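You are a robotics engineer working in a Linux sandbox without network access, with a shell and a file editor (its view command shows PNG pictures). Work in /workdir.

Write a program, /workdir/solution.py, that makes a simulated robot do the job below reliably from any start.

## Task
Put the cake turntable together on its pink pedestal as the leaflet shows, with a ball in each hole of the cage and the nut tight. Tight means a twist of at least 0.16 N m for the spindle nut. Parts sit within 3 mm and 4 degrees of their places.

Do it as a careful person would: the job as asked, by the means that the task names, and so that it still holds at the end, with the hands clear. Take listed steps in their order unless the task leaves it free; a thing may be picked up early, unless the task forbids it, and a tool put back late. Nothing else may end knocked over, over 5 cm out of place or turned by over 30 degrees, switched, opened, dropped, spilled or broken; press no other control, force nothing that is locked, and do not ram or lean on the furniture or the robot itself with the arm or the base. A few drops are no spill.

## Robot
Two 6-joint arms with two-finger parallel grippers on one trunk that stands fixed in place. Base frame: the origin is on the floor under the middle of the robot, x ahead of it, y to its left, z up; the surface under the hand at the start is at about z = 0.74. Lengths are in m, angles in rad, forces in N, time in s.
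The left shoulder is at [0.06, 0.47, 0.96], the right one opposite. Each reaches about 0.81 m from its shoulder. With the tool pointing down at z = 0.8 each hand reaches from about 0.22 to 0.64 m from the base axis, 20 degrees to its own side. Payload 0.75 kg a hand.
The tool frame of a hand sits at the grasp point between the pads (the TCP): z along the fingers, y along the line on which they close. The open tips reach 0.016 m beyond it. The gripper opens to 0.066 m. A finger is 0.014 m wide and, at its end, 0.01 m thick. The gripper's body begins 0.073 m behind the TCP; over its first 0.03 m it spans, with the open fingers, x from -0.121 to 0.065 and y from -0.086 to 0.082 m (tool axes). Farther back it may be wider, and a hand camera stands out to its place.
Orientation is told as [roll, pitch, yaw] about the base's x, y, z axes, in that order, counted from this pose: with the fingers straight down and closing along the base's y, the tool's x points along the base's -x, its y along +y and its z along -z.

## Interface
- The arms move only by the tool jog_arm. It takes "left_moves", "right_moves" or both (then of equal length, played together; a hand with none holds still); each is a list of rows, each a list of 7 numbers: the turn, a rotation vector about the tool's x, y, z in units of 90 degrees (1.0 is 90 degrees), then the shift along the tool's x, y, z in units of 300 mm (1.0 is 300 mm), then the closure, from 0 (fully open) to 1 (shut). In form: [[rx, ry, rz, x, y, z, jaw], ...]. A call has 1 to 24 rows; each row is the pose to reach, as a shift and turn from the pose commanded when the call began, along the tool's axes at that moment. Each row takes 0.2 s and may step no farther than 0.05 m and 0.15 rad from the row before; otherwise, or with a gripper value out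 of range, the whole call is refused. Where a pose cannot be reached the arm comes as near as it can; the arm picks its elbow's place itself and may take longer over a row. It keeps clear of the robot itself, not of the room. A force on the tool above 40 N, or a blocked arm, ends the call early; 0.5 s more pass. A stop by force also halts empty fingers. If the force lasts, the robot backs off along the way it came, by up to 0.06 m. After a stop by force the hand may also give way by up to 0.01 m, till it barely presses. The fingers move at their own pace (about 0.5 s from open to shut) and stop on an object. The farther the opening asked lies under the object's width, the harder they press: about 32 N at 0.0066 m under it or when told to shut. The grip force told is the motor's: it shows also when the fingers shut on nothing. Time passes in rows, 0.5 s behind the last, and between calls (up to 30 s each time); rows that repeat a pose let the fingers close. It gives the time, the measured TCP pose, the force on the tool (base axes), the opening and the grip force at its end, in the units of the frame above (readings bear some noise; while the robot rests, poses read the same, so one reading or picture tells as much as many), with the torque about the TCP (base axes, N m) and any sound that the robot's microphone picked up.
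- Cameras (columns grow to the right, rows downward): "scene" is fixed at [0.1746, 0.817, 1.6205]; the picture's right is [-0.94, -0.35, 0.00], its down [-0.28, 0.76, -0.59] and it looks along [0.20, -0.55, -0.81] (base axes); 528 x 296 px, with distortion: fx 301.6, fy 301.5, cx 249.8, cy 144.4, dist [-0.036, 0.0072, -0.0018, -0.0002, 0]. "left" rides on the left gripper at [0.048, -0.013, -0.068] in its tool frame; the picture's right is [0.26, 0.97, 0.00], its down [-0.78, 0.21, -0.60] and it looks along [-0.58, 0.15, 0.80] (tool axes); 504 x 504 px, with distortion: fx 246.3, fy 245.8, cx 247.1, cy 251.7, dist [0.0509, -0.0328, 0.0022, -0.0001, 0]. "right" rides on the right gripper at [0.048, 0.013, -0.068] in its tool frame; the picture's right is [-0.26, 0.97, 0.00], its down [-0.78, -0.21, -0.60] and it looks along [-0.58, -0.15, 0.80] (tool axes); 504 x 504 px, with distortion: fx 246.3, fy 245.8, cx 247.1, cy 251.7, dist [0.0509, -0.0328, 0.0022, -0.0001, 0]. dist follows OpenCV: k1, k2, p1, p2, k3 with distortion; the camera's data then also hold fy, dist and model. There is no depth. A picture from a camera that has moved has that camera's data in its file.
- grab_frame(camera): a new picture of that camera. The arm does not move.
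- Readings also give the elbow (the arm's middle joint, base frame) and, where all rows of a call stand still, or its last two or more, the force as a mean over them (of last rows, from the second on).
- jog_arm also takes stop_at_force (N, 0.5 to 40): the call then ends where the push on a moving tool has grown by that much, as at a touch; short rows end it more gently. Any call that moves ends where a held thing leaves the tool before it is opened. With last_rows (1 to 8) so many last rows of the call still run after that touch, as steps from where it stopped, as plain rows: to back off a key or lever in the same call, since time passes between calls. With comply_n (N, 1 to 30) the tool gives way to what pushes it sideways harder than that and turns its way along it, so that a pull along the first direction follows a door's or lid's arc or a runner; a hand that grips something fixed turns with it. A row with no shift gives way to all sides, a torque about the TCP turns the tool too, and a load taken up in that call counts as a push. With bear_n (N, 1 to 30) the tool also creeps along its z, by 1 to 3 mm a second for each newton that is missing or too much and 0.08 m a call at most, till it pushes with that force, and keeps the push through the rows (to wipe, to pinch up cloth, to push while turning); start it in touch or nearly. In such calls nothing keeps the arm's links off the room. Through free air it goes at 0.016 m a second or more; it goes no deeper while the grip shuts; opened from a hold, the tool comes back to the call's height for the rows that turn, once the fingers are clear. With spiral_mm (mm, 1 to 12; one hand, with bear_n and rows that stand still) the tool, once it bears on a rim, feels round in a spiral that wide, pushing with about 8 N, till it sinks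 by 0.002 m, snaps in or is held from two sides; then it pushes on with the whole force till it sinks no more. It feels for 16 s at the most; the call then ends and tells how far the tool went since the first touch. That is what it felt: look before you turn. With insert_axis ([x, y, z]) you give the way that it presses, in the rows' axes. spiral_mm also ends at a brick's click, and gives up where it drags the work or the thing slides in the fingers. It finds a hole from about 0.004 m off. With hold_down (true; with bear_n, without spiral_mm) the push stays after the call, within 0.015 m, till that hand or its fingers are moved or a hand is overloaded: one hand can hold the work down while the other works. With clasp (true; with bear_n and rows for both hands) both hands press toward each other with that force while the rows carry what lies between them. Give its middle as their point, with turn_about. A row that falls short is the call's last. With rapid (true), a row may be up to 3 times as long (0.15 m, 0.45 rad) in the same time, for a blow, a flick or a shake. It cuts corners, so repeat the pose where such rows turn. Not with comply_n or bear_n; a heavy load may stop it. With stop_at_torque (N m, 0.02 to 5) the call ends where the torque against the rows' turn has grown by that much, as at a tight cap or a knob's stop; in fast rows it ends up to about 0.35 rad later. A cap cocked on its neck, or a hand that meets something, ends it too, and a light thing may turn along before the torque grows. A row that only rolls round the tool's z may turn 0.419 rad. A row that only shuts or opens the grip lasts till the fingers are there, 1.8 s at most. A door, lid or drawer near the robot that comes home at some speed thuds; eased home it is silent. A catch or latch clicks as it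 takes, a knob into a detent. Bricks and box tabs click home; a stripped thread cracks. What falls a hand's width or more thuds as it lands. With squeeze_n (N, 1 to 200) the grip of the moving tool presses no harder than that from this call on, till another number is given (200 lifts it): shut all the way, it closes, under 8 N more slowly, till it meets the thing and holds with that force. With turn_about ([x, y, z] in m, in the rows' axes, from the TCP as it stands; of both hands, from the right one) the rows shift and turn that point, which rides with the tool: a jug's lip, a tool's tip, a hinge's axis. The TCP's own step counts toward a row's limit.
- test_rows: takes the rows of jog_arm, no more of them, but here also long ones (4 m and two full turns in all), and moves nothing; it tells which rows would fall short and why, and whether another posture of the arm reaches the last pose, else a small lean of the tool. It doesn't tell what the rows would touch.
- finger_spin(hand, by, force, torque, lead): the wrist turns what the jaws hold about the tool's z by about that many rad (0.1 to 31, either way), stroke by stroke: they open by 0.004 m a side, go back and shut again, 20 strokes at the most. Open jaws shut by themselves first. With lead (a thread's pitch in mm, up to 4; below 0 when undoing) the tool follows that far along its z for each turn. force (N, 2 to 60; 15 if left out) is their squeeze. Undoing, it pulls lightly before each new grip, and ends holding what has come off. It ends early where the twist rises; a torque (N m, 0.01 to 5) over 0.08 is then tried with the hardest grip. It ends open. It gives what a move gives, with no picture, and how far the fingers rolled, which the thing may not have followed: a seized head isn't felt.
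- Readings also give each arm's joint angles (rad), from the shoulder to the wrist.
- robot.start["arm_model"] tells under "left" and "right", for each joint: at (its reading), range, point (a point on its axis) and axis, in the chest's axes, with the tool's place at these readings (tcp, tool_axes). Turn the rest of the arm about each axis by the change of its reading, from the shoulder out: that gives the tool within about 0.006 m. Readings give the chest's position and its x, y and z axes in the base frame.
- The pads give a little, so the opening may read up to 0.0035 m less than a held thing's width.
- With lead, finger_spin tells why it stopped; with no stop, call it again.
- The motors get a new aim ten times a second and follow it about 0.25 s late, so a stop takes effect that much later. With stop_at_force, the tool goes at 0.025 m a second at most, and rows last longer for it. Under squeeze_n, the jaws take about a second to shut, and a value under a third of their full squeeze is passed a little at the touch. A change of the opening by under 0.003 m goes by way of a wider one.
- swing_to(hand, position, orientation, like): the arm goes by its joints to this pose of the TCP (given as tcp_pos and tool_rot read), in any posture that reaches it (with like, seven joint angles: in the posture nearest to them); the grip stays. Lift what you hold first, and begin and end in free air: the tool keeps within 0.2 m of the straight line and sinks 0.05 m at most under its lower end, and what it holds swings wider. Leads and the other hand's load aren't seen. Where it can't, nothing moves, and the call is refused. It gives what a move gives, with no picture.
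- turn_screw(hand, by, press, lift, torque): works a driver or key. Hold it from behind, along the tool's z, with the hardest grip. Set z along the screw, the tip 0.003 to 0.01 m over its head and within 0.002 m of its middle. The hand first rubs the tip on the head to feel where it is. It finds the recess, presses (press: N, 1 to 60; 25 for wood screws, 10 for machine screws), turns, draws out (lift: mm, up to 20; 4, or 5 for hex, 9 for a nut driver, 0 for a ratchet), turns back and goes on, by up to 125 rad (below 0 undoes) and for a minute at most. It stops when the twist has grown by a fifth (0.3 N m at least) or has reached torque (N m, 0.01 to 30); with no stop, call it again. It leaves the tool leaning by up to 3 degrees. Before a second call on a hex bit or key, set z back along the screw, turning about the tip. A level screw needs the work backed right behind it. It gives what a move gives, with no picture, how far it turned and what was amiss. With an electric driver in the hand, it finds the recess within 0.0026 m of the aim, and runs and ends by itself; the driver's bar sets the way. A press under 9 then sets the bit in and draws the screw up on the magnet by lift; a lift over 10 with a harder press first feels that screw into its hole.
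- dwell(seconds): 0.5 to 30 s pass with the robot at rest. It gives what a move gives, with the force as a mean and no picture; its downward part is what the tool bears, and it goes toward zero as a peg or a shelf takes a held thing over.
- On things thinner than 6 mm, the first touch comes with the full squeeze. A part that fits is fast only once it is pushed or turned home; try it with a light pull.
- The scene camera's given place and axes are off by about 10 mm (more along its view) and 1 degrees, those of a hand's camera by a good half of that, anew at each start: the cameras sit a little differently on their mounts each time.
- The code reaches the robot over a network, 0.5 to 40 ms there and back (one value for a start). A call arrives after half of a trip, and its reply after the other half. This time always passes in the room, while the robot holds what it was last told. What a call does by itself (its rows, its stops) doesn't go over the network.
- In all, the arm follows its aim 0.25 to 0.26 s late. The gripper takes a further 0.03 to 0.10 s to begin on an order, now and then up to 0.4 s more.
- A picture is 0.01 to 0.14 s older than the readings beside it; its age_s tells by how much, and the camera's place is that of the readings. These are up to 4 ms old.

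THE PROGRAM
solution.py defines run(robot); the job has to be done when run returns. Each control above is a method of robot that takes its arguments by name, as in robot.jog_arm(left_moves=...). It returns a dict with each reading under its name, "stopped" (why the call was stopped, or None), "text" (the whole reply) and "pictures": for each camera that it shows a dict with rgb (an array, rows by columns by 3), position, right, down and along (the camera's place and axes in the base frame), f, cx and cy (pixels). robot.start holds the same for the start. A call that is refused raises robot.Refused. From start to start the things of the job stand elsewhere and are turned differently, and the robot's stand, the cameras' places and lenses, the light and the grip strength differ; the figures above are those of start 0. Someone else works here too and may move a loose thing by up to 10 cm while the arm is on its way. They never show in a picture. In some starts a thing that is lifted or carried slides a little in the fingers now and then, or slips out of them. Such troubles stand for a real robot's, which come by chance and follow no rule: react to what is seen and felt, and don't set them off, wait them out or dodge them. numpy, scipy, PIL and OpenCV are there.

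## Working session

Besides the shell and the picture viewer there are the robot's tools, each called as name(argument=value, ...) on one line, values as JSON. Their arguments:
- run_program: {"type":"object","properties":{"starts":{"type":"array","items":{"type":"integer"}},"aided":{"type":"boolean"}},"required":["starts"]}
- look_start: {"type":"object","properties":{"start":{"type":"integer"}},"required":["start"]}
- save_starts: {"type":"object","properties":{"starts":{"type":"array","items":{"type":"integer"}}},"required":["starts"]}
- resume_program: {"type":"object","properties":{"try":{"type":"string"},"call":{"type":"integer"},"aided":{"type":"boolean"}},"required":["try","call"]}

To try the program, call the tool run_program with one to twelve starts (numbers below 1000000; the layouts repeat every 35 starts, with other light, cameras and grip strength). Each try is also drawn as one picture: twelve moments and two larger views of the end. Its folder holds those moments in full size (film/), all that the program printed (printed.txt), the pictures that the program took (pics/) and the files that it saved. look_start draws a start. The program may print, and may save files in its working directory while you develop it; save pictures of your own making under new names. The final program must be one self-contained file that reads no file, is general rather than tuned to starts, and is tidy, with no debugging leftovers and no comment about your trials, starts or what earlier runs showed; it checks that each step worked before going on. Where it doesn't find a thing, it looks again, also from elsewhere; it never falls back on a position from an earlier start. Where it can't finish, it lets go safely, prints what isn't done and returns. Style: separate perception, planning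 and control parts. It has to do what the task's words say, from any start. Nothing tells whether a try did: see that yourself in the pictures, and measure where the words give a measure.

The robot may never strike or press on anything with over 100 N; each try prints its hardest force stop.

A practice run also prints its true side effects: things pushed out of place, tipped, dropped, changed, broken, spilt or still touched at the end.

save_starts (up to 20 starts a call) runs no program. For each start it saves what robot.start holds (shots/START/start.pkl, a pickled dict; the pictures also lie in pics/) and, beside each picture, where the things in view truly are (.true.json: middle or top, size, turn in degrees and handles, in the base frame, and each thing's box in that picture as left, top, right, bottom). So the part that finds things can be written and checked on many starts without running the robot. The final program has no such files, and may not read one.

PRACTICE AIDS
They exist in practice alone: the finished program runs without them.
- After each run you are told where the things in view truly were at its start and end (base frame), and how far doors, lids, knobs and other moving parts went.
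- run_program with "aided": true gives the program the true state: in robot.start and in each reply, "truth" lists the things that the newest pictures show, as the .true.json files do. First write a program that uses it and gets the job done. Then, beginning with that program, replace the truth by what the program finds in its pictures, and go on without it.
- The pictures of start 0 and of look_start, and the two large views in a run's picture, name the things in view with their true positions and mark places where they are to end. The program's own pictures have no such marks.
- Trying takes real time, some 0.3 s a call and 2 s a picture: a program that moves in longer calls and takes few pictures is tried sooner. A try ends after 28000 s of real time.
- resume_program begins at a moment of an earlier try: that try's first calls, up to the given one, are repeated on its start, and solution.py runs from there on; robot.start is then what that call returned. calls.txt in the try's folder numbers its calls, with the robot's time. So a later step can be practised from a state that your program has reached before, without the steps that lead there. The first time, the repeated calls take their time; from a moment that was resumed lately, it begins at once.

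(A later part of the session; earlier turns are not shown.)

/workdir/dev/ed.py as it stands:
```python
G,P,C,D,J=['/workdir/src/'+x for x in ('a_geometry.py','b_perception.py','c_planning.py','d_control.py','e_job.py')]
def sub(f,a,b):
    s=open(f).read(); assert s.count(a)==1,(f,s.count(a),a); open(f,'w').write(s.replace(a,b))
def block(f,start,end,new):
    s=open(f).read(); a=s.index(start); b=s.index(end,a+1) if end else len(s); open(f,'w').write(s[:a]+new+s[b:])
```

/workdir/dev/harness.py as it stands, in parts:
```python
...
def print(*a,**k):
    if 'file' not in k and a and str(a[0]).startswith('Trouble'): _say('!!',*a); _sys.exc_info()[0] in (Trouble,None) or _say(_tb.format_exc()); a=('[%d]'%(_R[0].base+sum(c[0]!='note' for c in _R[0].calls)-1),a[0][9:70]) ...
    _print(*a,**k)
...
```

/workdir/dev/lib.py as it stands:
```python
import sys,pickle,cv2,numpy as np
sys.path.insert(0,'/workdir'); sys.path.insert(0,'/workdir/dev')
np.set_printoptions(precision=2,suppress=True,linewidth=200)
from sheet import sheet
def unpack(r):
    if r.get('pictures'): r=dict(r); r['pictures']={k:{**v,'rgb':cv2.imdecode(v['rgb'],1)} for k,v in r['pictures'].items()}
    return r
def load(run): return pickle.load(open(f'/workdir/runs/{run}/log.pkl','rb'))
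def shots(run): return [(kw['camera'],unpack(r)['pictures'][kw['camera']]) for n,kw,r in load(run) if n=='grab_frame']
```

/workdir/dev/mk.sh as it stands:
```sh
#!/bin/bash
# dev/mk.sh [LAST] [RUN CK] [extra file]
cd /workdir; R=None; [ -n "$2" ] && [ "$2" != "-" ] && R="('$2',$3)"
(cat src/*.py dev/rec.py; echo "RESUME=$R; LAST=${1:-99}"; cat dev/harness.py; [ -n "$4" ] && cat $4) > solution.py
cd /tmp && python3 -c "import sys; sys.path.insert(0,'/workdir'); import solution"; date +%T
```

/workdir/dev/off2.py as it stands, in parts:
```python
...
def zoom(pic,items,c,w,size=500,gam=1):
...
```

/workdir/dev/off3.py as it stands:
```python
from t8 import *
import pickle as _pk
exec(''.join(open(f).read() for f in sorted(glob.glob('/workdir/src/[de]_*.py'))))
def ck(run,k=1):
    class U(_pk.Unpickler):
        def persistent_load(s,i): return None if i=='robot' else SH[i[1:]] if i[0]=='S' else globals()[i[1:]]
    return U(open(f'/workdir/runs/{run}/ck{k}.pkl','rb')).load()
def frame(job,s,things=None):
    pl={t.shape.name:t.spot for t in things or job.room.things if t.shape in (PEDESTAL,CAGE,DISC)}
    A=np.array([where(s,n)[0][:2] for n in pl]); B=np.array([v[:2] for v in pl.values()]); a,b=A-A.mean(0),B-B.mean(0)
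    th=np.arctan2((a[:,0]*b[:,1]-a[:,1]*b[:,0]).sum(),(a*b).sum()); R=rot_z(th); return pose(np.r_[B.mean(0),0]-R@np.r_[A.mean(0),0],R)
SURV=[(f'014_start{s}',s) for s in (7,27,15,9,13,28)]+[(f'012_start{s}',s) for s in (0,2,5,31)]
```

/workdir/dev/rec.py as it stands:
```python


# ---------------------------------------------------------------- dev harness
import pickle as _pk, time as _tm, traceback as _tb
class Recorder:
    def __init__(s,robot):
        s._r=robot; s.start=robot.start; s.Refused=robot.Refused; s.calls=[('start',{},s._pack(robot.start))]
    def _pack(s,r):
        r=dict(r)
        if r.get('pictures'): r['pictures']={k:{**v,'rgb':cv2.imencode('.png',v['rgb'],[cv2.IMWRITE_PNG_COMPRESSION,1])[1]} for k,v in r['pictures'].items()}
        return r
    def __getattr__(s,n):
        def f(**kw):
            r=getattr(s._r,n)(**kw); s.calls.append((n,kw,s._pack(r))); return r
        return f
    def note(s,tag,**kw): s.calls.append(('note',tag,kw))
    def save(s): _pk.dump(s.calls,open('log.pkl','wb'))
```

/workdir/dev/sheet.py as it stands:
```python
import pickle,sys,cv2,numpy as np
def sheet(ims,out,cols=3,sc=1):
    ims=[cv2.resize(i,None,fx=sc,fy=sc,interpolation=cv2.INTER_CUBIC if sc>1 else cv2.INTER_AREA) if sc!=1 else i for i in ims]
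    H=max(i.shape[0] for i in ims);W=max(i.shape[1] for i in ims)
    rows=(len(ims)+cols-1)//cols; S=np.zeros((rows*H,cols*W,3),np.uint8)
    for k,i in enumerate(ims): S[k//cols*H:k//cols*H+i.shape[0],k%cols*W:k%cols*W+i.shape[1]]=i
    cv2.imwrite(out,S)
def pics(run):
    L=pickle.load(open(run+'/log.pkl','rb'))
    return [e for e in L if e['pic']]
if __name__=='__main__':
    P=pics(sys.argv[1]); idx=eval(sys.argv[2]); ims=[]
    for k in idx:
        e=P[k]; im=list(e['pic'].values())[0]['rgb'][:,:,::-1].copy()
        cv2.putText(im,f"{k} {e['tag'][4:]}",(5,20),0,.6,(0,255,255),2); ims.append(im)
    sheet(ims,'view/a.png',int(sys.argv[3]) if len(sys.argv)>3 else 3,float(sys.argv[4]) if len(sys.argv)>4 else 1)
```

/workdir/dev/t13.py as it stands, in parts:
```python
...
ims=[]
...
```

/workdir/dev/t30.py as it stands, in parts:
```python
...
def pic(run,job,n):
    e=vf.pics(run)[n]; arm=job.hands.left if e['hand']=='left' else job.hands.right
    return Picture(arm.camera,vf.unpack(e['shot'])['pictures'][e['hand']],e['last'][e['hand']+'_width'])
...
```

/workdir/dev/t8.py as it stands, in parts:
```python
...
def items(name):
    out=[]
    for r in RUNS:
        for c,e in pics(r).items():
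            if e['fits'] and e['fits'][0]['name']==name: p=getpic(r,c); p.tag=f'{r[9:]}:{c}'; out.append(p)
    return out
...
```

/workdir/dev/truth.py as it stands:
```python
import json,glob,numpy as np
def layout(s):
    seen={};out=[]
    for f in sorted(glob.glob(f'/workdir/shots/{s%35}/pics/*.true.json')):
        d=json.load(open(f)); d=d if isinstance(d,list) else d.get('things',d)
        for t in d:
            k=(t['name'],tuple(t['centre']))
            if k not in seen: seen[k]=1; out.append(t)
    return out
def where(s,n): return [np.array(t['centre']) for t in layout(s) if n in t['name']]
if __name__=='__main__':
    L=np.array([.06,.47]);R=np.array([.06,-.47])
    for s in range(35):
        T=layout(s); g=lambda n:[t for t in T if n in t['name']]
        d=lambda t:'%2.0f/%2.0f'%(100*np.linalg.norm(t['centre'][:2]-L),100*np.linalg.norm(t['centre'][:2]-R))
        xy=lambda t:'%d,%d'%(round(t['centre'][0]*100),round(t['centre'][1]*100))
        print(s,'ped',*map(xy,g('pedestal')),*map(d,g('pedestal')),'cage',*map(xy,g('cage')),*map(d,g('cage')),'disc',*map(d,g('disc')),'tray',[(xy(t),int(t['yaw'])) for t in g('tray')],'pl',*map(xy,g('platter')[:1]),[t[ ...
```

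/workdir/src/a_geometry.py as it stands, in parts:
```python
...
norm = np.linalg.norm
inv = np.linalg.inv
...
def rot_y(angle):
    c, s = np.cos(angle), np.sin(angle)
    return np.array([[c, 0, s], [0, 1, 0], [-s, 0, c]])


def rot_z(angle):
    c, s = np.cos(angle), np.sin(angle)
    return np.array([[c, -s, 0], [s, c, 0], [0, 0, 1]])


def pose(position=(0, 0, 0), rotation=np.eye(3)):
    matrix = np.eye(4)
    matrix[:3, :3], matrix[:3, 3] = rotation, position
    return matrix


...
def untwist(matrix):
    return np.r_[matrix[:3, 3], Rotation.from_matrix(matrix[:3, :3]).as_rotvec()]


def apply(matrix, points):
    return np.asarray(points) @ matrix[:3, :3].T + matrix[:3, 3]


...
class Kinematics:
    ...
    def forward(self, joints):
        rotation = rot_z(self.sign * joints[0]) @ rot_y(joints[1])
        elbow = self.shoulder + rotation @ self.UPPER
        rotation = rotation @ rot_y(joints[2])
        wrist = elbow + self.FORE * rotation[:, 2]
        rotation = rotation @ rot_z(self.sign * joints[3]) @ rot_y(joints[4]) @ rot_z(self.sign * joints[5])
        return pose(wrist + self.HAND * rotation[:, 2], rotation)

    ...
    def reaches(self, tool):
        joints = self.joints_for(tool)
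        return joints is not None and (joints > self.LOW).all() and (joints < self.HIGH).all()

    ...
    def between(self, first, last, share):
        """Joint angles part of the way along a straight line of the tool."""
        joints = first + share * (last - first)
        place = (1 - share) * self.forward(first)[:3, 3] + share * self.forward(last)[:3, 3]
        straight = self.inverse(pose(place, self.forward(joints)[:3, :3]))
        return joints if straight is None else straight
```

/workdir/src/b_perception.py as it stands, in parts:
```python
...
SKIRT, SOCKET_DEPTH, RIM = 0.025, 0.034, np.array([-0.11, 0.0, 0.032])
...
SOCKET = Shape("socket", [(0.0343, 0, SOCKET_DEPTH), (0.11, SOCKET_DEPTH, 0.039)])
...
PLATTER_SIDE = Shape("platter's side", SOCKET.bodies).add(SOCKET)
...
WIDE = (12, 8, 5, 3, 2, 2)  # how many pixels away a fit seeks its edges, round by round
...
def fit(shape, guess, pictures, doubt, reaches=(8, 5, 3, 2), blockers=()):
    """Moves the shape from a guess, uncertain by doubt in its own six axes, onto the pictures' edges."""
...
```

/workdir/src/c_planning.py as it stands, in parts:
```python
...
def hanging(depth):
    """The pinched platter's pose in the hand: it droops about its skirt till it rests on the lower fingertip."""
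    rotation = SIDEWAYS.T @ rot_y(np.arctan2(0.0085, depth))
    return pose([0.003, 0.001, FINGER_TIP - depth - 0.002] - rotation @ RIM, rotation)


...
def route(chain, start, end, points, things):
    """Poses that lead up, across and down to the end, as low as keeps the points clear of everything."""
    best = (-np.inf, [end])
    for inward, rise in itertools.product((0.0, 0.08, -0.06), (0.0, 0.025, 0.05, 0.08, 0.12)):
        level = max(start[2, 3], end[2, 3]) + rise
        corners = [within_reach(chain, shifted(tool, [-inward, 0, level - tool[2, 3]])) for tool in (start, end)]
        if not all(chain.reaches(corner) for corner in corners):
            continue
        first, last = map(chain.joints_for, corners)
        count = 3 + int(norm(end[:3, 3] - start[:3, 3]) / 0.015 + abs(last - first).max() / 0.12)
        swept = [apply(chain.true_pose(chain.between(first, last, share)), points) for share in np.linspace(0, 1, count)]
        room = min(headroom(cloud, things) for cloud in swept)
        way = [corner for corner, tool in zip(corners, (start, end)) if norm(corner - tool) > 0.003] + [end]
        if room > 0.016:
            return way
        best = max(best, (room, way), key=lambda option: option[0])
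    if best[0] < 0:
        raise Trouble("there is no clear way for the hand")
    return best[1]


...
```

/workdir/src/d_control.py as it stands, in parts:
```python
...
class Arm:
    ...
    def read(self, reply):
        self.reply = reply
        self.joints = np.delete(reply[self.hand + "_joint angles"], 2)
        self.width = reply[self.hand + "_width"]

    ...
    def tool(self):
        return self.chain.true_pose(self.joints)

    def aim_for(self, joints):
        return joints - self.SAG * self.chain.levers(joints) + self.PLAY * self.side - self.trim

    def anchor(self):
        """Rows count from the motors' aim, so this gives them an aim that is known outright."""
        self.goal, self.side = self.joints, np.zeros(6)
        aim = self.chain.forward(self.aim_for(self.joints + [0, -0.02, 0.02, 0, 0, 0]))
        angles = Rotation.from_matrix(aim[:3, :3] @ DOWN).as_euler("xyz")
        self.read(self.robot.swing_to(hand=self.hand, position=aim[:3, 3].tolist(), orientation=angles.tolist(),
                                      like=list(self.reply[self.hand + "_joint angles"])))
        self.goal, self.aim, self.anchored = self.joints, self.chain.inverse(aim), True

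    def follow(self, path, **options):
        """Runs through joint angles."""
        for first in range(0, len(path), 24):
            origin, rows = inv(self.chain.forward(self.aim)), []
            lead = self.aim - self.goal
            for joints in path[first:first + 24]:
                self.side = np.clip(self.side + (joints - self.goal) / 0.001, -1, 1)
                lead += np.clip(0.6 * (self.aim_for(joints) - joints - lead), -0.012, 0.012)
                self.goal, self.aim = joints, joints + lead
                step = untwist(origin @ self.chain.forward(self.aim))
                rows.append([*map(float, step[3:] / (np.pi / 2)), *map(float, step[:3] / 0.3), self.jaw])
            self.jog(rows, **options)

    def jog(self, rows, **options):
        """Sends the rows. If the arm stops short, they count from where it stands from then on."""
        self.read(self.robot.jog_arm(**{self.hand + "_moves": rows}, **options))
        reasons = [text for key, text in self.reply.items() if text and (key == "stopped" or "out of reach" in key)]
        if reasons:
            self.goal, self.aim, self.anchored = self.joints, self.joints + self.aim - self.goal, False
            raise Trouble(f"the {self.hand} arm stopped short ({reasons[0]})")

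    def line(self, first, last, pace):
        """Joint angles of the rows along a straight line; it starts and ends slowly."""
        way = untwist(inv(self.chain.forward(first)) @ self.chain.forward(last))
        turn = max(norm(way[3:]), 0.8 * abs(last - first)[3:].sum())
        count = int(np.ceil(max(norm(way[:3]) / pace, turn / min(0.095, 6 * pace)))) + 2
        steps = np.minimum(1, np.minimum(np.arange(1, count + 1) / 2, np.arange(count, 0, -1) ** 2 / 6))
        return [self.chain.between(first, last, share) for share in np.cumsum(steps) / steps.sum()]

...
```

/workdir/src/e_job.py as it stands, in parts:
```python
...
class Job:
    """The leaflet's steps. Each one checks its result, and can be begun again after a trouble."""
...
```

```bash
cd /workdir; sed -n 725,790p runs/027_start39/dev.txt; grep -n "" runs/027_start59/dev.txt | sed -n '/STEP 14/,$p' | cut -c1-220 | head -70
```

```text
637 STEP 14 the platter
638   l move [489.9, 575.7, 978.4] lean 0.00 miss [-1.0, -0.5, -1.7] w 43.6 
639   fit platter [489.3, 577.0, 768.0] moved [-0.6, 1.3, -1.4] tilt [4.2, -2.5] 0.897 52
641   l move [371.7, 646.6, 860.7] lean 1.32 miss [0.3, -0.1, -2.6] w 65.5 
642   l move [371.7, 646.6, 840.7] lean 1.32 miss [0.8, 1.2, -3.1] w 65.5 
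643   l move [371.7, 646.6, 830.7] lean 1.32 miss [0.0, -0.4, -1.1] w 65.5 
644   fit platter's side [487.7, 575.2, 766.1] moved [-1.6, -1.8, -1.9] tilt [7.3, 3.5] 0.88 249
645   l move [383.4, 636.7, 825.4] lean 1.32 miss [-0.3, -0.9, -0.6] w 65.5 
646   l move [421.3, 613.2, 814.0] lean 1.32 miss [0.7, 0.1, 0.4] w 65.5 
647   l jaw 0 w 14.3 26.2 
648   l move [417.5, 615.5, 849.5] lean 1.76 miss [0.6, 0.0, -0.8] w 13.7 
649   held platter [7.5, -52.0, 69.2] [9.8, 981.0, 193.7] at [487.2, 580.8, 809.6] [16.3, 5.7]
650   l move [417.5, 609.8, 912.6] lean 1.77 miss [0.1, -1.1, -2.2] w 13.7 
651   l move [330.6, 376.9, 912.6] lean 1.77 miss [-0.7, -0.4, -2.9] w 13.8 
652   held platter NONE
652   fit turntable [339.9, 300.7, 739.0] moved [-0.4, 1.5, -1.7] tilt [4.0, -6.4] 0.846 22
653   l move [330.6, 377.9, 900.9] lean 1.77 miss [0.5, -0.8, -4.4] w 13.8 
654   l move [330.6, 377.9, 894.9] lean 1.77 miss [0.1, -0.9, -1.9] w 13.8 
655   held platter NONE
655   fit turntable [339.9, 299.5, 738.6] moved [-0.4, -0.5, -0.4] tilt [5.3, -8.0] 0.769 20
656   l move [330.7, 376.6, 886.5] lean 1.77 miss [0.4, 0.4, -0.7] w 13.8 
657   l move [330.7, 376.6, 878.5] lean 1.77 miss [1.3, 3.6, 2.0] w 13.7 
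658   l move [330.7, 376.6, 874.5] lean 1.77 miss [1.9, 4.4, 2.5] w 13.7 
659   l move [330.7, 376.6, 890.5] lean 1.77 miss [-1.8, -5.7, -0.1] w 13.8 
660   l move [330.7, 376.6, 880.5] lean 1.77 miss [-1.1, -3.1, 0.9] w 13.7 
661   l move [330.7, 376.6, 874.5] lean 1.77 miss [-1.4, -2.0, -1.2] w 13.7 
662   l move [330.7, 376.6, 890.5] lean 1.77 miss [-0.3, -2.5, -0.6] w 13.8 
663   l move [330.7, 376.6, 880.5] lean 1.77 miss [1.0, 0.7, 0.6] w 13.7 
664   l move [330.7, 376.6, 874.5] lean 1.77 miss [0.5, 0.9, -0.4] w 13.7 
665   held platter [0.8, -34.8, 73.0] [-7.3, 999.7, 21.7] at [334.7, 300.1, 853.1] [-26.0, 169.1]
666   l move [338.2, 372.5, 862.1] lean 1.59 miss [-2.1, 2.0, 13.1] w 14.7 
667   l move [338.2, 372.5, 856.1] lean 1.59 miss [-0.2, 5.5, 9.1] w 20.1 
668   l move [338.2, 372.5, 850.4] lean 1.59 miss [0.7, 7.7, 9.0] w 23.2 
669   held platter NONE
669 !! Trouble: the platter does not go over the hub.
670   l move [338.2, 372.5, 890.4] lean 1.59 miss [1.2, -1.1, -1.2] w 13.6 
671   l move [338.3, 372.5, 906.1] lean 1.59 miss [0.5, -0.9, -1.3] w 14.1 
672   held platter NONE
672   fit turntable [339.4, 299.0, 738.3] moved [-1.0, 0.2, -0.2] tilt [4.2, 0.1] 0.931 27
673   l move [337.7, 372.7, 895.8] lean 1.59 miss [2.9, 0.7, -4.2] w 14.1 
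674   l move [337.7, 372.7, 889.8] lean 1.59 miss [2.1, 2.0, -2.3] w 14.1 
675   held platter [1.0, -52.3, 68.4] [-36.4, 981.4, 188.6] at [342.7, 305.9, 836.0] [-34.2, -174.8]
675   fit turntable [339.7, 298.9, 738.4] moved [-0.1, -0.1, 0.1] tilt [-0.1, 0.2] 1.0 4
676   l move [338.7, 376.1, 887.1] lean 1.76 miss [-1.0, -1.2, 1.9] w 14.1 
677   l move [338.7, 376.1, 879.1] lean 1.76 miss [-0.5, 0.0, 1.3] w 14.1 
678   l move [338.7, 376.1, 875.1] lean 1.76 miss [0.3, 0.6, 0.1] w 14.1 
679   held platter NONE
680   l move [338.7, 376.1, 867.1] lean 1.76 miss [0.3, 1.6, 1.7] w 14.1 
681   l move [338.7, 376.1, 861.1] lean 1.76 miss [0.5, 2.2, 5.9] w 14.2 
682   l move [338.7, 375.7, 856.5] lean 1.75 miss [0.8, 3.5, 8.5] w 15.2 
683   held platter NONE
684   l move [338.6, 375.5, 850.1] lean 1.60 miss [1.3, 5.1, 12.5] w 20.7 
685   l jaw 0.038 w 37.9 1.2 
686   l move [337.2, 440.2, 850.1] lean 1.60 miss [-0.4, -1.9, 1.0] w 37.9 
687   l move [337.2, 440.2, 910.1] lean 1.60 miss [1.5, -1.3, -0.2] w 37.9 
689   l move [339.8, 299.0, 1025.9] lean 0.00 miss [0.0, -1.1, 0.8] w 37.9 
690   fit platter [342.5, 298.2, 823.0] moved [2.7, -0.8, 6.0] tilt [-25.4, 0.6] 0.125 7
690 !! Trouble: the platter is not where it was.
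691   l move [345.2, 329.0, 947.3] lean 0.18 miss [2.2, -1.5, -1.9] w 37.9 
693   l move [339.8, 299.0, 950.0] lean 0.00 miss [-0.0, 0.4, -2.3] w 37.9 
695   l move [315.6, 280.6, 947.3] lean 0.18 miss [1.0, -1.3, 0.2] w 37.9 
697   l move [219.9, 310.3, 952.0] lean 0.00 miss [-0.1, -0.8, 1.0] w 37.9 
698   fit platter [219.0, 311.1, 741.6] moved [-0.9, 0.9, -1.4] tilt [5.2, -6.9] 0.022 1
698 !! Trouble: the platter is not where it was.
699   l move [232.2, 338.1, 947.3] lean 0.18 miss [0.8, -1.3, -1.6] w 37.9 
701   l move [219.9, 310.3, 950.0] lean 0.00 miss [0.7, 1.5, -2.8] w 37.9 
716:655 STEP 14 the platter
717:655 !! Trouble: row 6 steps farther than a row can; nothing moved.
718:655 Traceback (most recent call last):
719:  File "solution.py", line 1816, in persist
720:    step()
721:    ~~~~^^
722:  File "solution.py", line 1932, in fit_platter
723:    hands.take_platter()
724:    ~~~~~~~~~~~~~~~~~~^^
725:  File "solution.py", line 1701, in take_platter
726:    if not room.refit(platter, self.view(arm, viewpoint(arm.chain, platter.spot + 0.039 * UP)), 0.004):
727:                               ~~~~~~~~~^^^^^^^^^^^^^^^^^^^^^^^^^^^^^^^^^^^^^^^^^^^^^^^^^^^^^^
728:  File "solution.py", line 1431, in view
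729:    self.travel(arm, tool)
730:    ~~~~~~~~~~~^^^^^^^^^^^
731:  File "solution.py", line 1422, in travel
732:    self.go(arm, tool)
733:    ~~~~~~~^^^^^^^^^^^
734:  File "solution.py", line 1409, in go
735:    arm.move(*way, pace=pace)
736:    ~~~~~~~~^^^^^^^^^^^^^^^^^
737:  File "solution.py", line 1997, in _move
738:    r=_move0(s,*t,**k)
739:  File "solution.py", line 1304, in move
740:    self.follow(path[1:])
741:    ~~~~~~~~~~~^^^^^^^^^^
742:  File "solution.py", line 1278, in follow
743:    self.jog(rows, **options)
744:    ~~~~~~~~^^^^^^^^^^^^^^^^^
745:  File "solution.py", line 1282, in jog
746:    self.read(self.robot.jog_arm(**{self.hand + "_moves": rows}, **options))
747:              ~~~~~~~~~~~~~~~~~~^^^^^^^^^^^^^^^^^^^^^^^^^^^^^^^^^^^^^^^^^^^
748:  File "solution.py", line 1963, in f
749:    r=getattr(s._r,n)(**kw); s.calls.append((n,kw,s._pack(r))); return r
752:           ~~~~~~~~~~~~^^
755:Refused: row 6 steps farther than a row can; nothing moved
756:
757:656   l move [347.9, 561.4, 993.2] lean 0.00 miss [26.9, -329.2, -49.6] w 44.2 
758:657 !! Trouble: the left arm stopped short (row 5 (row 5: joint 6 at its end (1 is at the shoulder); short by 0.012 m and 0.105 rad)).
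759:658 !! Trouble: there is no clear way for the hand.
760:658 !! Trouble: there is no clear way for the hand.
761:658 !! Trouble: there is no clear way for the hand.
762:658 !! Trouble: there is no clear way for the hand.
763:658 !! Trouble: there is no clear way for the hand.
764:658 !! Trouble: there is no clear way for the hand.
765:658 cpu 0.668
766:658 !! Trouble: there is no clear way for the hand.
767:658 !! Trouble: there is no clear way for the hand.
768:658 !! Trouble: there is no clear way for the hand.
769:658 !! Trouble: there is no clear way for the hand.
770:658 !! Trouble: there is no clear way for the hand.
771:658 !! Trouble: there is no clear way for the hand.
772:658 !! Trouble: there is no clear way for the hand.
773:658 !! Trouble: there is no clear way for the hand.
```

```bash
cd /workdir; cp -r src old/src_ctx8; cd dev; cat > /tmp/e1.py <<'EOF'
from ed import *
sub(D,'''        aim = self.chain.forward(self.aim_for(self.joints + [0, -0.02, 0.02, 0, 0, 0]))
''','''        lifted = np.clip(self.joints + [0, -0.02, 0.02, 0, 0, 0], self.chain.LOW + 0.02, self.chain.HIGH - 0.02)
        aim = self.chain.forward(self.aim_for(lifted))
''')
sub(D,'''        self.read(self.robot.jog_arm(**{self.hand + "_moves": rows}, **options))
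        reasons = [text for key, text in self.reply.items() if text and (key == "stopped" or "out of reach" in key)]
        if reasons:
''','''        try:
            self.read(self.robot.jog_arm(**{self.hand + "_moves": rows}))
            reasons = [text for key, text in self.reply.items() if text and (key == "stopped" or "out of reach" in key)]
        except self.robot.Refused as refusal:
            reasons = [refusal]
        if reasons:
''')
sub(D,'def jog(self, rows, **options):','def jog(self, rows):')
sub(D,'def follow(self, path, **options):','def follow(self, path):')
sub(D,'self.jog(rows, **options)','self.jog(rows)')
sub(D,'''        way = untwist(inv(self.chain.forward(first)) @ self.chain.forward(last))
        turn = max(norm(way[3:]), 0.8 * abs(last - first)[3:].sum())
        count = int(np.ceil(max(norm(way[:3]) / pace, turn / min(0.095, 6 * pace)))) + 2
''','''        tools = [self.chain.forward(self.chain.between(first, last, share)) for share in np.linspace(0, 1, 5)]
        ways = 4 * np.array([untwist(inv(before) @ after) for before, after in zip(tools, tools[1:])])
        turn = max(norm(ways[:, 3:], axis=1).max(), 0.8 * abs(last - first)[3:].sum())
        count = int(np.ceil(max(norm(ways[0, :3]) / pace, turn / min(0.095, 6 * pace)))) + 2
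''')
sub(C,'''        if not all(chain.reaches(corner) for corner in corners):
''','''        if not all(chain.reaches(corner) or np.allclose(corner, start) for corner in corners):
''')
EOF
PYTHONPATH=. python3 /tmp/e1.py
python3 - <<'EOF'
s=open('/workdir/dev/rec.py').read()
s=s.replace("def save(s): _pk.dump(s.calls,open('log.pkl','wb'))","""def save(s):
        b=_pk.dumps(s.calls)
        for i in range(0,len(b),30_000_000): open('log.pkl'+(str(i//30_000_000) if i else ''),'wb').write(b[i:i+30_000_000])""")
open('/workdir/dev/rec.py','w').write(s)
s=open('/workdir/dev/lib.py').read()
s=s.replace("def load(run): return pickle.load(open(f'/workdir/runs/{run}/log.pkl','rb'))","""import glob as _g
def load(run): return pickle.loads(b''.join(open(f,'rb').read() for f in sorted(_g.glob(f'/workdir/runs/{run}/log.pkl*'))))""")
open('/workdir/dev/lib.py','w').write(s)
EOF
cd /workdir; cat > /tmp/x39.py <<'EOF'
Job.ATTEMPTS=2
EOF
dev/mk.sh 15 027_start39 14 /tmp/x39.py
```

```text
16:43:29
```

resume_program(try="027_start39", call=637)

```text
start 39: the program ran to its end; ended at 1100 s after 58 calls; force stops 0; side effects: none; picture: runs/028_start39/film.png
truly, at the start (base frame, m): turntable pedestal middle [0.346, 0.298, 0.794], turned 158.0 degrees; brass bush middle [0.51, 0.305, 0.761], turned -46.0 degrees; ball cage middle [0.359, 0.006, 0.753], turned -16.0 degrees; steel ball middle [0.498, -0.233, 0.749], turned -92.0 degrees; steel ball middle [0.276, -0.125, 0.749], turned 179.0 degrees; steel ball middle [0.319, -0.142, 0.753], turned 78.0 degrees; steel ball middle [0.383, 0.154, 0.749], turned 108.0 degrees; steel ball middle [0.537, -0.235, 0.749], turned -90.0 degrees; steel ball middle [0.352, -0.248, 0.749], turned -50.0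 degrees; bearing disc middle [0.538, -0.022, 0.754], turned -170.0 degrees; turntable platter middle [0.498, 0.573, 0.789], turned -90.0 degrees; spindle nut middle [0.599, 0.287, 0.746], turned 160.0 degrees; bearing tray middle [0.46, -0.045, 0.746], turned -90.0 degrees; turntable leaflet middle [0.748, 0.294, 0.873], turned -90.0 degrees; platter tray middle [0.453, 0.572, 0.772], turned -90.0 degrees
truly, at the end (base frame, m): turntable pedestal middle [0.347, 0.297, 0.794], turned 158.0 degrees; turntable platter middle [0.348, 0.297, 0.839], turned -139.0 degrees; platter tray middle [0.45, 0.574, 0.772], turned -90.0 degrees; turntable leaflet middle [0.748, 0.294, 0.873], turned -90.0 degrees
[667] the platter does not go over the hub. ok 14
```

```bash
cd /workdir; export OMP_NUM_THREADS=1 OPENBLAS_NUM_THREADS=1; cat runs/028_start39/dev.txt | cut -c1-200; cat runs/028_start39/calls.txt | grep grab
```

```text
637 STEP 14 the platter
638   l move [489.9, 575.7, 978.4] lean 0.00 miss [-1.1, -0.1, -1.4] w 43.5 
639   fit platter [489.6, 576.6, 768.2] moved [-0.3, 0.9, -1.2] tilt [4.2, -1.4] 0.914 53
642   l move [372.0, 646.3, 861.0] lean 1.32 miss [0.4, 0.8, -2.7] w 65.4 
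643   l move [372.0, 646.3, 841.0] lean 1.32 miss [-0.0, 0.5, -3.1] w 65.4 
644   l move [372.0, 646.3, 831.0] lean 1.32 miss [-0.1, 0.1, -1.8] w 65.4 
645   fit platter's side [487.7, 574.9, 766.1] moved [-1.9, -1.7, -2.1] tilt [7.5, 3.6] 0.873 248
646   l move [383.4, 636.5, 825.4] lean 1.32 miss [-0.3, -1.6, -0.3] w 65.4 
647   l move [421.3, 613.0, 814.0] lean 1.32 miss [1.0, 1.0, 0.6] w 65.4 
648   l jaw 0 w 14.0 26.1 
649   l move [417.5, 615.3, 849.5] lean 1.76 miss [0.0, -0.4, -1.2] w 14.0 
650   held platter [6.8, -52.5, 70.1] [8.2, 980.0, 198.7] at [487.0, 579.0, 808.7] [19.5, 3.9]
651   l move [416.9, 610.8, 912.5] lean 1.77 miss [-0.1, -1.1, -1.9] w 14.0 
652   l move [331.3, 378.1, 912.5] lean 1.77 miss [0.8, -0.7, -3.4] w 14.0 
653   held platter NONE
653   fit turntable [340.1, 301.0, 738.9] moved [-0.2, 1.9, -1.8] tilt [3.1, -4.2] 0.846 22
654   l move [331.4, 379.6, 900.8] lean 1.77 miss [0.6, -1.6, -4.2] w 14.0 
655   l move [331.4, 379.6, 894.8] lean 1.77 miss [1.2, 0.4, -2.4] w 14.0 
656   held platter NONE
656   fit turntable [340.3, 300.5, 739.0] moved [-0.0, -0.2, 0.1] tilt [6.0, -10.4] 0.88 22
657   l move [332.0, 378.5, 886.8] lean 1.77 miss [-0.5, -0.0, -0.3] w 14.0 
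658   l move [332.0, 378.5, 878.8] lean 1.77 miss [0.9, 2.2, 0.7] w 14.0 
659   l move [332.0, 378.5, 874.8] lean 1.77 miss [0.7, 2.3, 1.2] w 14.0 
660   l move [332.0, 378.5, 890.8] lean 1.77 miss [-1.1, -3.0, 1.3] w 14.0 
661   l move [332.0, 378.5, 880.8] lean 1.77 miss [-0.3, -0.7, 2.0] w 14.0 
662   l move [332.0, 378.5, 874.8] lean 1.77 miss [0.5, 0.2, 0.4] w 13.7 
663   held platter NONE
664   l move [332.0, 378.5, 866.8] lean 1.77 miss [0.4, 0.1, 0.4] w 14.0 
665   l move [332.0, 378.5, 860.8] lean 1.77 miss [0.3, 0.9, 4.7] w 13.9 
666   l move [332.0, 378.1, 856.3] lean 1.76 miss [0.7, 1.5, 7.3] w 14.9 
667   held platter [1.4, -29.9, 74.6] [5.3, 999.7, -23.1] at [336.2, 301.1, 849.3] [-22.5, 231.2]
667 !! Trouble: the platter does not go over the hub.
668   l move [332.0, 378.1, 896.3] lean 1.76 miss [1.5, -1.4, -3.0] w 13.7 
669   l move [337.6, 373.4, 904.9] lean 1.55 miss [2.0, -0.7, -3.5] w 13.7 
670   held platter NONE
670   fit turntable [339.4, 300.6, 738.7] moved [-1.5, 1.1, -0.3] tilt [1.9, 0.6] 0.517 15
671   l move [337.6, 373.4, 894.9] lean 1.55 miss [0.4, -0.5, -3.6] w 13.7 
672   l move [337.6, 373.4, 888.9] lean 1.55 miss [0.5, 0.3, -0.8] w 13.7 
673   held platter [5.7, -52.4, 67.6] [-5.9, 980.9, 194.7] at [345.1, 308.5, 833.1] [-4.4, -224.4]
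673   fit turntable [340.0, 300.3, 738.4] moved [-0.9, 0.8, -0.6] tilt [0.5, -0.4] 1.0 2
674   l move [333.6, 375.9, 887.6] lean 1.77 miss [1.3, 0.4, -0.3] w 13.7 
675   l move [333.6, 375.9, 879.6] lean 1.77 miss [1.3, 3.3, 1.8] w 13.7 
676   l move [333.6, 375.9, 875.6] lean 1.77 miss [2.1, 5.1, 0.6] w 13.7 
677   l move [333.6, 375.9, 891.6] lean 1.77 miss [-2.3, -6.0, -1.0] w 13.7 
678   l move [333.6, 375.9, 881.6] lean 1.77 miss [-1.5, -4.0, 0.3] w 13.7 
679   l move [333.6, 375.9, 875.6] lean 1.77 miss [-1.6, -1.8, -0.1] w 13.7 
680   l move [333.6, 375.9, 891.6] lean 1.77 miss [-0.8, -3.3, -0.6] w 13.7 
681   l move [333.6, 375.9, 881.6] lean 1.77 miss [-0.2, -1.0, 0.8] w 13.7 
682   l move [333.6, 375.9, 875.6] lean 1.77 miss [0.4, -0.1, -0.9] w 13.7 
683   held platter NONE
684   l move [333.6, 375.9, 867.6] lean 1.77 miss [0.8, 0.7, 0.6] w 13.7 
685   l move [333.6, 375.9, 861.6] lean 1.77 miss [0.8, 1.1, 4.6] w 14.2 
686   l move [333.6, 375.5, 857.0] lean 1.75 miss [0.8, 2.4, 7.3] w 15.3 
687   held platter NONE
688   l move [333.6, 375.3, 850.3] lean 1.60 miss [1.9, 5.4, 10.8] w 21.9 
689   l jaw 0.038 w 38.0 0.7 
690   l move [331.9, 440.5, 850.3] lean 1.60 miss [-0.7, -1.5, 0.5] w 38.0 
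691   l move [331.9, 440.5, 910.3] lean 1.60 miss [1.2, -0.1, 0.1] w 38.0 
694   l move [340.9, 299.5, 1026.6] lean 0.00 miss [0.4, -0.3, 1.2] w 38.0 
695   fit platter [341.6, 299.3, 819.7] moved [0.7, -0.2, 2.1] tilt [0.6, 4.3] 1.0 56
695 cpu 18.16
695 STEP 15
4 5.3 s grab_frame
6 7.7 s grab_frame
8 10.6 s grab_frame
11 17.4 s grab_frame
13 20.0 s grab_frame
16 34.3 s grab_frame
18 38.3 s grab_frame
20 42.5 s grab_frame
22 51.5 s grab_frame
24 58.2 s grab_frame
26 62.6 s grab_frame
28 64.8 s grab_frame
30 67.1 s grab_frame
32 69.3 s grab_frame
35 79.0 s grab_frame
37 83.4 s grab_frame
39 88.0 s grab_frame
41 95.2 s grab_frame
44 104.1 s grab_frame
48 137.9 s grab_frame
50 139.8 s grab_frame
56 149.8 s grab_frame
58 151.4 s grab_frame
72 173.9 s grab_frame
74 179.2 s grab_frame
76 181.1 s grab_frame
82 191.9 s grab_frame
84 193.7 s grab_frame
96 212.4 s grab_frame
98 214.7 s grab_frame
100 220.5 s grab_frame
102 222.3 s grab_frame
108 232.5 s grab_frame
114 241.2 s grab_frame
116 249.2 s grab_frame
118 251.0 s grab_frame
128 269.5 s grab_frame
138 292.6 s grab_frame
140 294.4 s grab_frame
149 311.1 s grab_frame
155 320.5 s grab_frame
157 328.3 s grab_frame
159 330.1 s grab_frame
169 348.3 s grab_frame
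179 371.7 s grab_frame
181 373.5 s grab_frame
190 390.4 s grab_frame
196 399.8 s grab_frame
198 406.4 s grab_frame
200 408.2 s grab_frame
210 425.4 s grab_frame
220 448.9 s grab_frame
222 450.7 s grab_frame
231 466.5 s grab_frame
237 475.5 s grab_frame
239 483.1 s grab_frame
241 484.9 s grab_frame
248 498.4 s grab_frame
258 522.8 s grab_frame
260 524.6 s grab_frame
266 535.2 s grab_frame
272 544.6 s grab_frame
274 552.4 s grab_frame
276 554.2 s grab_frame
283 567.7 s grab_frame
293 591.6 s grab_frame
295 593.4 s grab_frame
301 603.9 s grab_frame
307 612.5 s grab_frame
309 615.2 s grab_frame
313 627.4 s grab_frame
315 629.2 s grab_frame
321 639.0 s grab_frame
330 658.1 s grab_frame
332 662.2 s grab_frame
334 664.0 s grab_frame
340 674.8 s grab_frame
342 676.7 s grab_frame
351 691.1 s grab_frame
353 695.1 s grab_frame
355 697.0 s grab_frame
365 718.1 s grab_frame
367 719.7 s grab_frame
397 746.4 s grab_frame
399 748.2 s grab_frame
403 753.3 s grab_frame
438 788.8 s grab_frame
474 824.8 s grab_frame
503 850.0 s grab_frame
534 876.9 s grab_frame
570 913.3 s grab_frame
603 944.8 s grab_frame
637 977.4 s grab_frame
639 982.7 s grab_frame
645 1005.6 s grab_frame
650 1016.8 s grab_frame
653 1024.4 s grab_frame
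656 1029.0 s grab_frame
663 1039.7 s grab_frame
667 1044.9 s grab_frame
670 1050.0 s grab_frame
673 1054.9 s grab_frame
683 1073.8 s grab_frame
687 1079.0 s grab_frame
695 1100.3 s grab_frame
```

```bash
cd /workdir/dev; export OMP_NUM_THREADS=1 OPENBLAS_NUM_THREADS=1; SZ=504 NC=3 python3 vf.py 028_start39:650:504:-1 028_start39:653:504:-1 028_start39:656:504:-1 028_start39:663:504:-1 028_start39:667:504:-1 028_start39:687:504:-1
```

```text
(no output)
```

View /workdir/view/a.png

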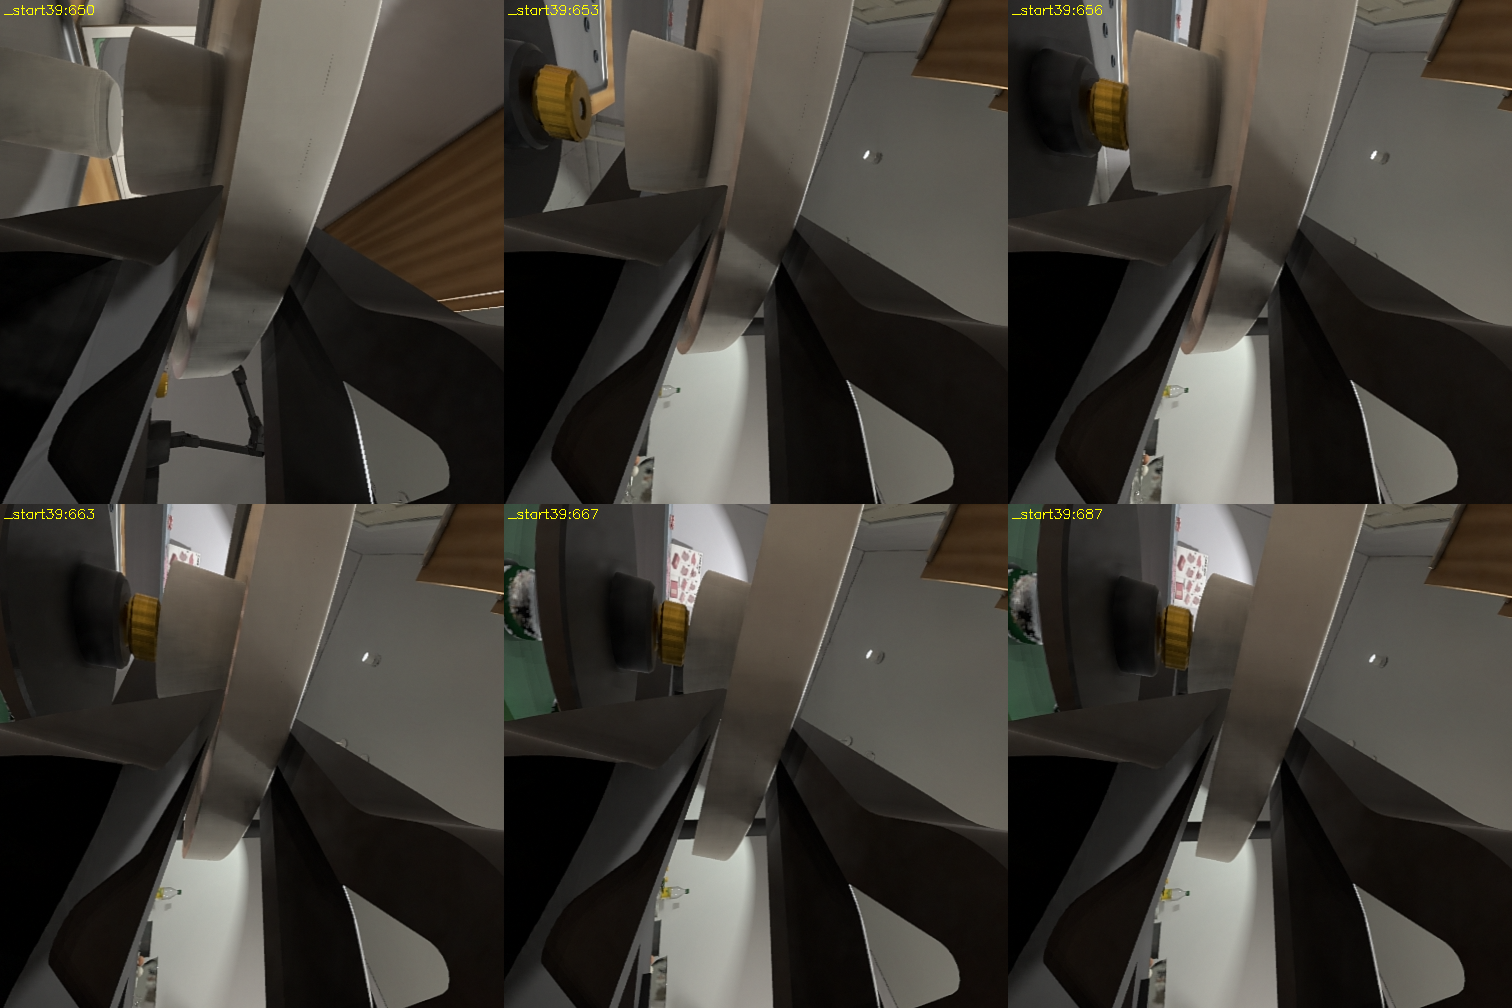

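```bash
cd /workdir/dev; export OMP_NUM_THREADS=1 OPENBLAS_NUM_THREADS=1; cat t30.py; cat t8.py | head -30; cat off2.py | head -60
```

```text
from off3 import *
import vf,re
def pic(run,job,n):
    e=vf.pics(run)[n]; arm=job.hands.left if e['hand']=='left' else job.hands.right
    return Picture(arm.camera,vf.unpack(e['shot'])['pictures'][e['hand']],e['last'][e['hand']+'_width'])
if __name__=='__main__':
  ims=[]
  for run,k,ns,g in (('026_start103',5,(167,169,174,176),(.282,-.041)),('026_start75',5,(139,141,146,148),(.278,-.100))):
    job=ck(run,k); b=min(job.room.loose(BALL),key=lambda t:norm(t.spot[:2]-g)); tray=min(job.room.loose(TRAY),key=lambda t:norm(t.spot-b.spot))
    print(b.spot.round(4),apply(inv(tray.place),b.spot).round(4))
    for n in ns:
        p=pic(run,job,n); job.room.refit(b,p)
        f=fit(TRAY,tray.place,[p],[.004,.004,1e-4,1e-4,1e-4,.01],WIDE); print(n,b.spot.round(4),'tray',(f.place-tray.place)[:3,3].round(4),round(f.share,2),f.count,apply(inv(f.place),b.spot).round(4))
        ims.append(vf.zoom(p,[(BALL,b.place,(0,255,0)),(TRAY,f.place,(0,0,255))],vf.px(p,b.spot+.0095*UP),110,330,.8))
  cv2.imwrite('/workdir/view/a.png',np.vstack([np.hstack(ims[:4]),np.hstack(ims[4:])]))
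from vf import *
RUNS=[f'014_start{s}' for s in (7,27,15,9,13,28)]
def items(name):
    out=[]
    for r in RUNS:
        for c,e in pics(r).items():
            if e['fits'] and e['fits'][0]['name']==name: p=getpic(r,c); p.tag=f'{r[9:]}:{c}'; out.append(p)
    return out
def grid(ims,n):
    while len(ims)%n: ims.append(0*ims[0])
    cv2.imwrite('/workdir/view/a.png',np.vstack([np.hstack(ims[i:i+n]) for i in range(0,len(ims),n)]))
def crop(p,place,shape,its,size=130,k=2.0,g=.8):
    X=place[:3,3]+shape.height/2*UP; c=px(p,X); w=2*k*max(shape.radius,shape.height/3)*250/apply(inv(p.place),X)[2]
    im=zoom(p,its,c,w,size,g); cv2.putText(im,p.tag,(2,10),0,.35,(0,255,255)); return im
if __name__=='__main__':
    P=items('ball'); ims=[]
    for p in P: ims.append(crop(p,p.fits[0][1],BALL,[],115))
    grid(ims,12)
from lib import *
import time,importlib,glob
from truth import layout,where
exec(''.join(open(f).read() for f in sorted(glob.glob('/workdir/src/[abc]_*.py'))))
def setup(run):
    L=load(run); st=unpack(L[0][2]); cams={}; P=[]
    for h,s in(('left',-1),('right',1)):
        cams[h]=Camera(st['pictures'][h],Kinematics([.06,-.47*s,.96],s),np.delete(st[h+'_joint angles'],2))
    last=st
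    for n,kw,r in L[1:]:
        if n=='note': continue
        if n=='grab_frame': h=kw['camera']; p=Picture(cams[h],unpack(r)['pictures'][h],last[h+'_width']); p.hand=h; p.truth=r.get('truth'); P.append(p)
        elif 'time' in r: last=r
    return cams,P
def draw(pic,items,im=None,sc=1):
    if im is None: im=cv2.resize(pic.raw[:,:,::-1],None,fx=sc,fy=sc,interpolation=cv2.INTER_CUBIC).copy()
    for shape,place,col in items:
        rel=inv(pic.place)@place; eye=inv(rel)[:3,3]
        for X,_,sh,_ in shape.outline(eye):
            for u in pic.camera.project(apply(rel,X[sh&(bool(shape.sphere)|~shape.hides(X,eye))])):
                if abs(u).max()<900: cv2.circle(im,tuple(np.int32(((u+.5)*sc-.5)*8)),6,col,-1,cv2.LINE_AA,3)
    return im
def setup_old(run):
    L=[e for e in pickle.load(open(f'/workdir/runs/{run}/log.pkl','rb')) if e['pic']]; cams={}; P=[]
    for e in L:
        (h,sh),=e['pic'].items(); s=-1 if h=='left' else 1
        if h not in cams: cams[h]=Camera(sh,Kinematics([.06,-.47*s,.96],s),np.delete(e['r'][h+'_joint angles'],2))
        p=Picture(cams[h],sh,e['r'][h+'_width']); p.hand=h; P.append(p)
    return cams,P
def zoom(pic,items,c,w,size=500,gam=1):
    sc=size/w; M=np.array([[sc,0,size/2-c[0]*sc],[0,sc,size/2-c[1]*sc]])
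    im=cv2.warpAffine(np.uint8(255*(pic.raw[:,:,::-1]/255.)**gam),M,(size,size),flags=cv2.INTER_CUBIC)
    for shape,place,col in items:
        rel=inv(pic.place)@place; eye=inv(rel)[:3,3]
        for X,_,sh,_ in shape.outline(eye):
            for u in pic.camera.project(apply(rel,X[sh&(bool(shape.sphere)|~shape.hides(X,eye))])):
                if abs(u).max()<900: cv2.circle(im,tuple(np.int32((u*sc+M[:,2])*8)),8,col,-1,cv2.LINE_AA,3)
    return im
def px(pic,X): return pic.camera.project(apply(inv(pic.place),X))
def calibrated(s):
    cal,pl=pickle.load(open('/tmp/cal.pkl','rb'))[s]; cams,P=setup(f'011_start{s}')
    for h,c in cams.items(): c.chain.errors,c.mount,c.gains=cal[h]; c.by_fingers=c.mount
    A=np.array([where(s,n)[0][:2] for n in pl]); B=np.array([v[:2] for v in pl.values()]); a,b=A-A.mean(0),B-B.mean(0)
    th=np.arctan2((a[:,0]*b[:,1]-a[:,1]*b[:,0]).sum(),(a*b).sum()); R=rot_z(th); G=pose(np.r_[B.mean(0),0]-R@np.r_[A.mean(0),0],R)
    return cams,P,pl,G
```

```bash
cd /workdir/dev; export OMP_NUM_THREADS=1 OPENBLAS_NUM_THREADS=1; cat > t40.py <<'EOF'
from t30 import *
def cands(p,depths=np.arange(.02,.05,.003),swings=(-.14,-.07,0,.07,.14),droops=(0,)):
    out=[]; pinch=pose(RIM)
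    for d,sw,ch in itertools.product(depths,swings,droops):
        g=hanging(d)@pinch@pose(rotation=rot_y(ch)@rot_z(sw))@inv(pinch)@pose(rotation=rot_z(-sw))
        f=fit(PLATTER_SIDE,p.tool@g,[p],[.005]*3+[.06,.06,1e-4],WIDE); s=fit(SOCKET,f.place,[p],[1e-5]*6,(2,))
        out.append((f.share+s.share,f.share,s.share,f.count,d,sw,ch,f))
    return sorted(out,key=lambda o:-o[0])
if __name__=='__main__':
  job=ck('027_start39',14); ims=[]
  for n in (650,653,656,663,667,673):
    p=pic('028_start39',job,n); t=time.time(); C=cands(p,droops=(0,-.1,-.2) if n>660 else (0,)); print(n,time.time()-t)
    for c in C[:4]:
        h=inv(p.tool)@c[-1].place; print('  ',np.round(c[:7],3),(h[:3,3]*1e3).round(1),h[:3,2].round(3),'rim',(apply(h,RIM)*1e3).round(1))
    ims.append(vf.zoom(p,[(PLATTER_SIDE,C[0][-1].place,(0,255,0))],(252,252),504,504,.7))
  cv2.imwrite('/workdir/view/a.png',np.vstack([np.hstack(ims[:3]),np.hstack(ims[3:])]))
EOF
python3 t40.py
```

```text
650 1.4774506092071533
   [ 1.79  0.88  0.91 98.    0.05  0.    0.  ] [  6.8 -52.5  70.1] [0.01 0.98 0.2 ] rim [  7.1   0.7 -31.3]
   [ 1.77  0.86  0.91 96.    0.04  0.    0.  ] [  6.8 -52.5  70.1] [0.01 0.98 0.2 ] rim [  7.1   0.7 -31.3]
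   [ 1.76  0.86  0.91 95.    0.04  0.    0.  ] [  6.8 -52.5  70.1] [0.01 0.98 0.2 ] rim [  7.1   0.7 -31.3]
   [ 1.76  0.86  0.91 95.    0.04  0.07  0.  ] [  6.8 -52.5  70.1] [0.01 0.98 0.2 ] rim [  7.1   0.7 -31.3]
653 1.5263171195983887
   [  1.94   0.94   1.   111.     0.04   0.07   0.  ] [  5.  -58.3  77. ] [0.   0.97 0.26] rim [  5.    0.8 -21.2]
   [  1.94   0.94   1.   110.     0.03   0.07   0.  ] [  5.  -58.3  77. ] [0.   0.97 0.26] rim [  5.    0.8 -21.2]
   [  1.94   0.94   1.   110.     0.03   0.07   0.  ] [  5.  -58.3  77. ] [0.   0.97 0.26] rim [  5.    0.8 -21.2]
   [  1.94   0.94   1.   110.     0.04   0.     0.  ] [  4.9 -58.3  77. ] [0.   0.97 0.26] rim [  5.    0.8 -21.2]
656 1.39455246925354
   [  1.83   0.94   0.89 111.     0.04  -0.07   0.  ] [  4.9 -58.3  77. ] [0.   0.97 0.26] rim [  5.    0.8 -21.1]
   [  1.82   0.93   0.89 110.     0.03   0.     0.  ] [  4.9 -58.3  77. ] [0.   0.97 0.26] rim [  5.    0.8 -21.1]
   [  1.81   0.92   0.89 108.     0.04   0.07   0.  ] [  5.  -58.3  77. ] [0.   0.97 0.26] rim [  5.    0.8 -21.2]
   [  1.81   0.92   0.89 108.     0.04   0.     0.  ] [  4.9 -58.3  77. ] [0.   0.97 0.26] rim [  5.    0.8 -21.2]
663 4.564477205276489
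   [  1.77   0.9    0.86 122.     0.03  -0.14  -0.2 ] [  1.1 -41.3  86.5] [-0.    1.    0.09] rim [  1.    0.5 -20.2]
   [  1.77   0.9    0.86 122.     0.03  -0.14  -0.2 ] [  1.1 -41.3  86.5] [-0.    1.    0.09] rim [  1.    0.5 -20.2]
   [  1.76   0.9    0.86 121.     0.03  -0.14  -0.2 ] [  1.1 -41.3  86.5] [-0.    1.    0.09] rim [  1.    0.5 -20.2]
   [  1.76   0.9    0.86 121.     0.03  -0.07  -0.2 ] [  1.1 -41.3  86.5] [-0.    1.    0.09] rim [  1.    0.5 -20.2]
667 4.241848707199097
   [  1.31   0.74   0.57 129.     0.04   0.    -0.2 ] [  1.  -31.3  90.7] [ 0.    1.   -0.01] rim [  1.   -0.3 -19.6]
   [  1.26   0.72   0.54 122.     0.04   0.    -0.2 ] [  1.  -31.9  90.7] [ 0.01  1.   -0.  ] rim [  1.1  -0.2 -19.4]
   [  1.25   0.71   0.54 120.     0.03  -0.07  -0.2 ] [  1.  -31.8  90.7] [ 0.  1. -0.] rim [  1.1  -0.2 -19.5]
   [  1.24   0.7    0.54 119.     0.03  -0.07  -0.2 ] [  0.9 -32.   90.7] [ 0.01  1.   -0.  ] rim [  1.1  -0.2 -19.3]
673 3.80053448677063
   [ 1.76  0.86  0.9  98.    0.04  0.07  0.  ] [  1.4 -58.   76.9] [-0.01  0.97  0.25] rim [  1.1   0.8 -21.4]
   [  1.75   0.85   0.9  100.     0.03   0.07   0.  ] [  1.3 -58.1  76.9] [-0.01  0.97  0.25] rim [  1.    0.8 -21.3]
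   [ 1.66  0.83  0.83 96.    0.03 -0.07  0.  ] [  1.2 -58.1  77. ] [-0.01  0.97  0.25] rim [  0.9   0.8 -21.3]
   [ 1.66  0.83  0.83 96.    0.03 -0.07  0.  ] [  1.1 -58.1  76.9] [-0.01  0.97  0.25] rim [  0.8   0.8 -21.3]
```

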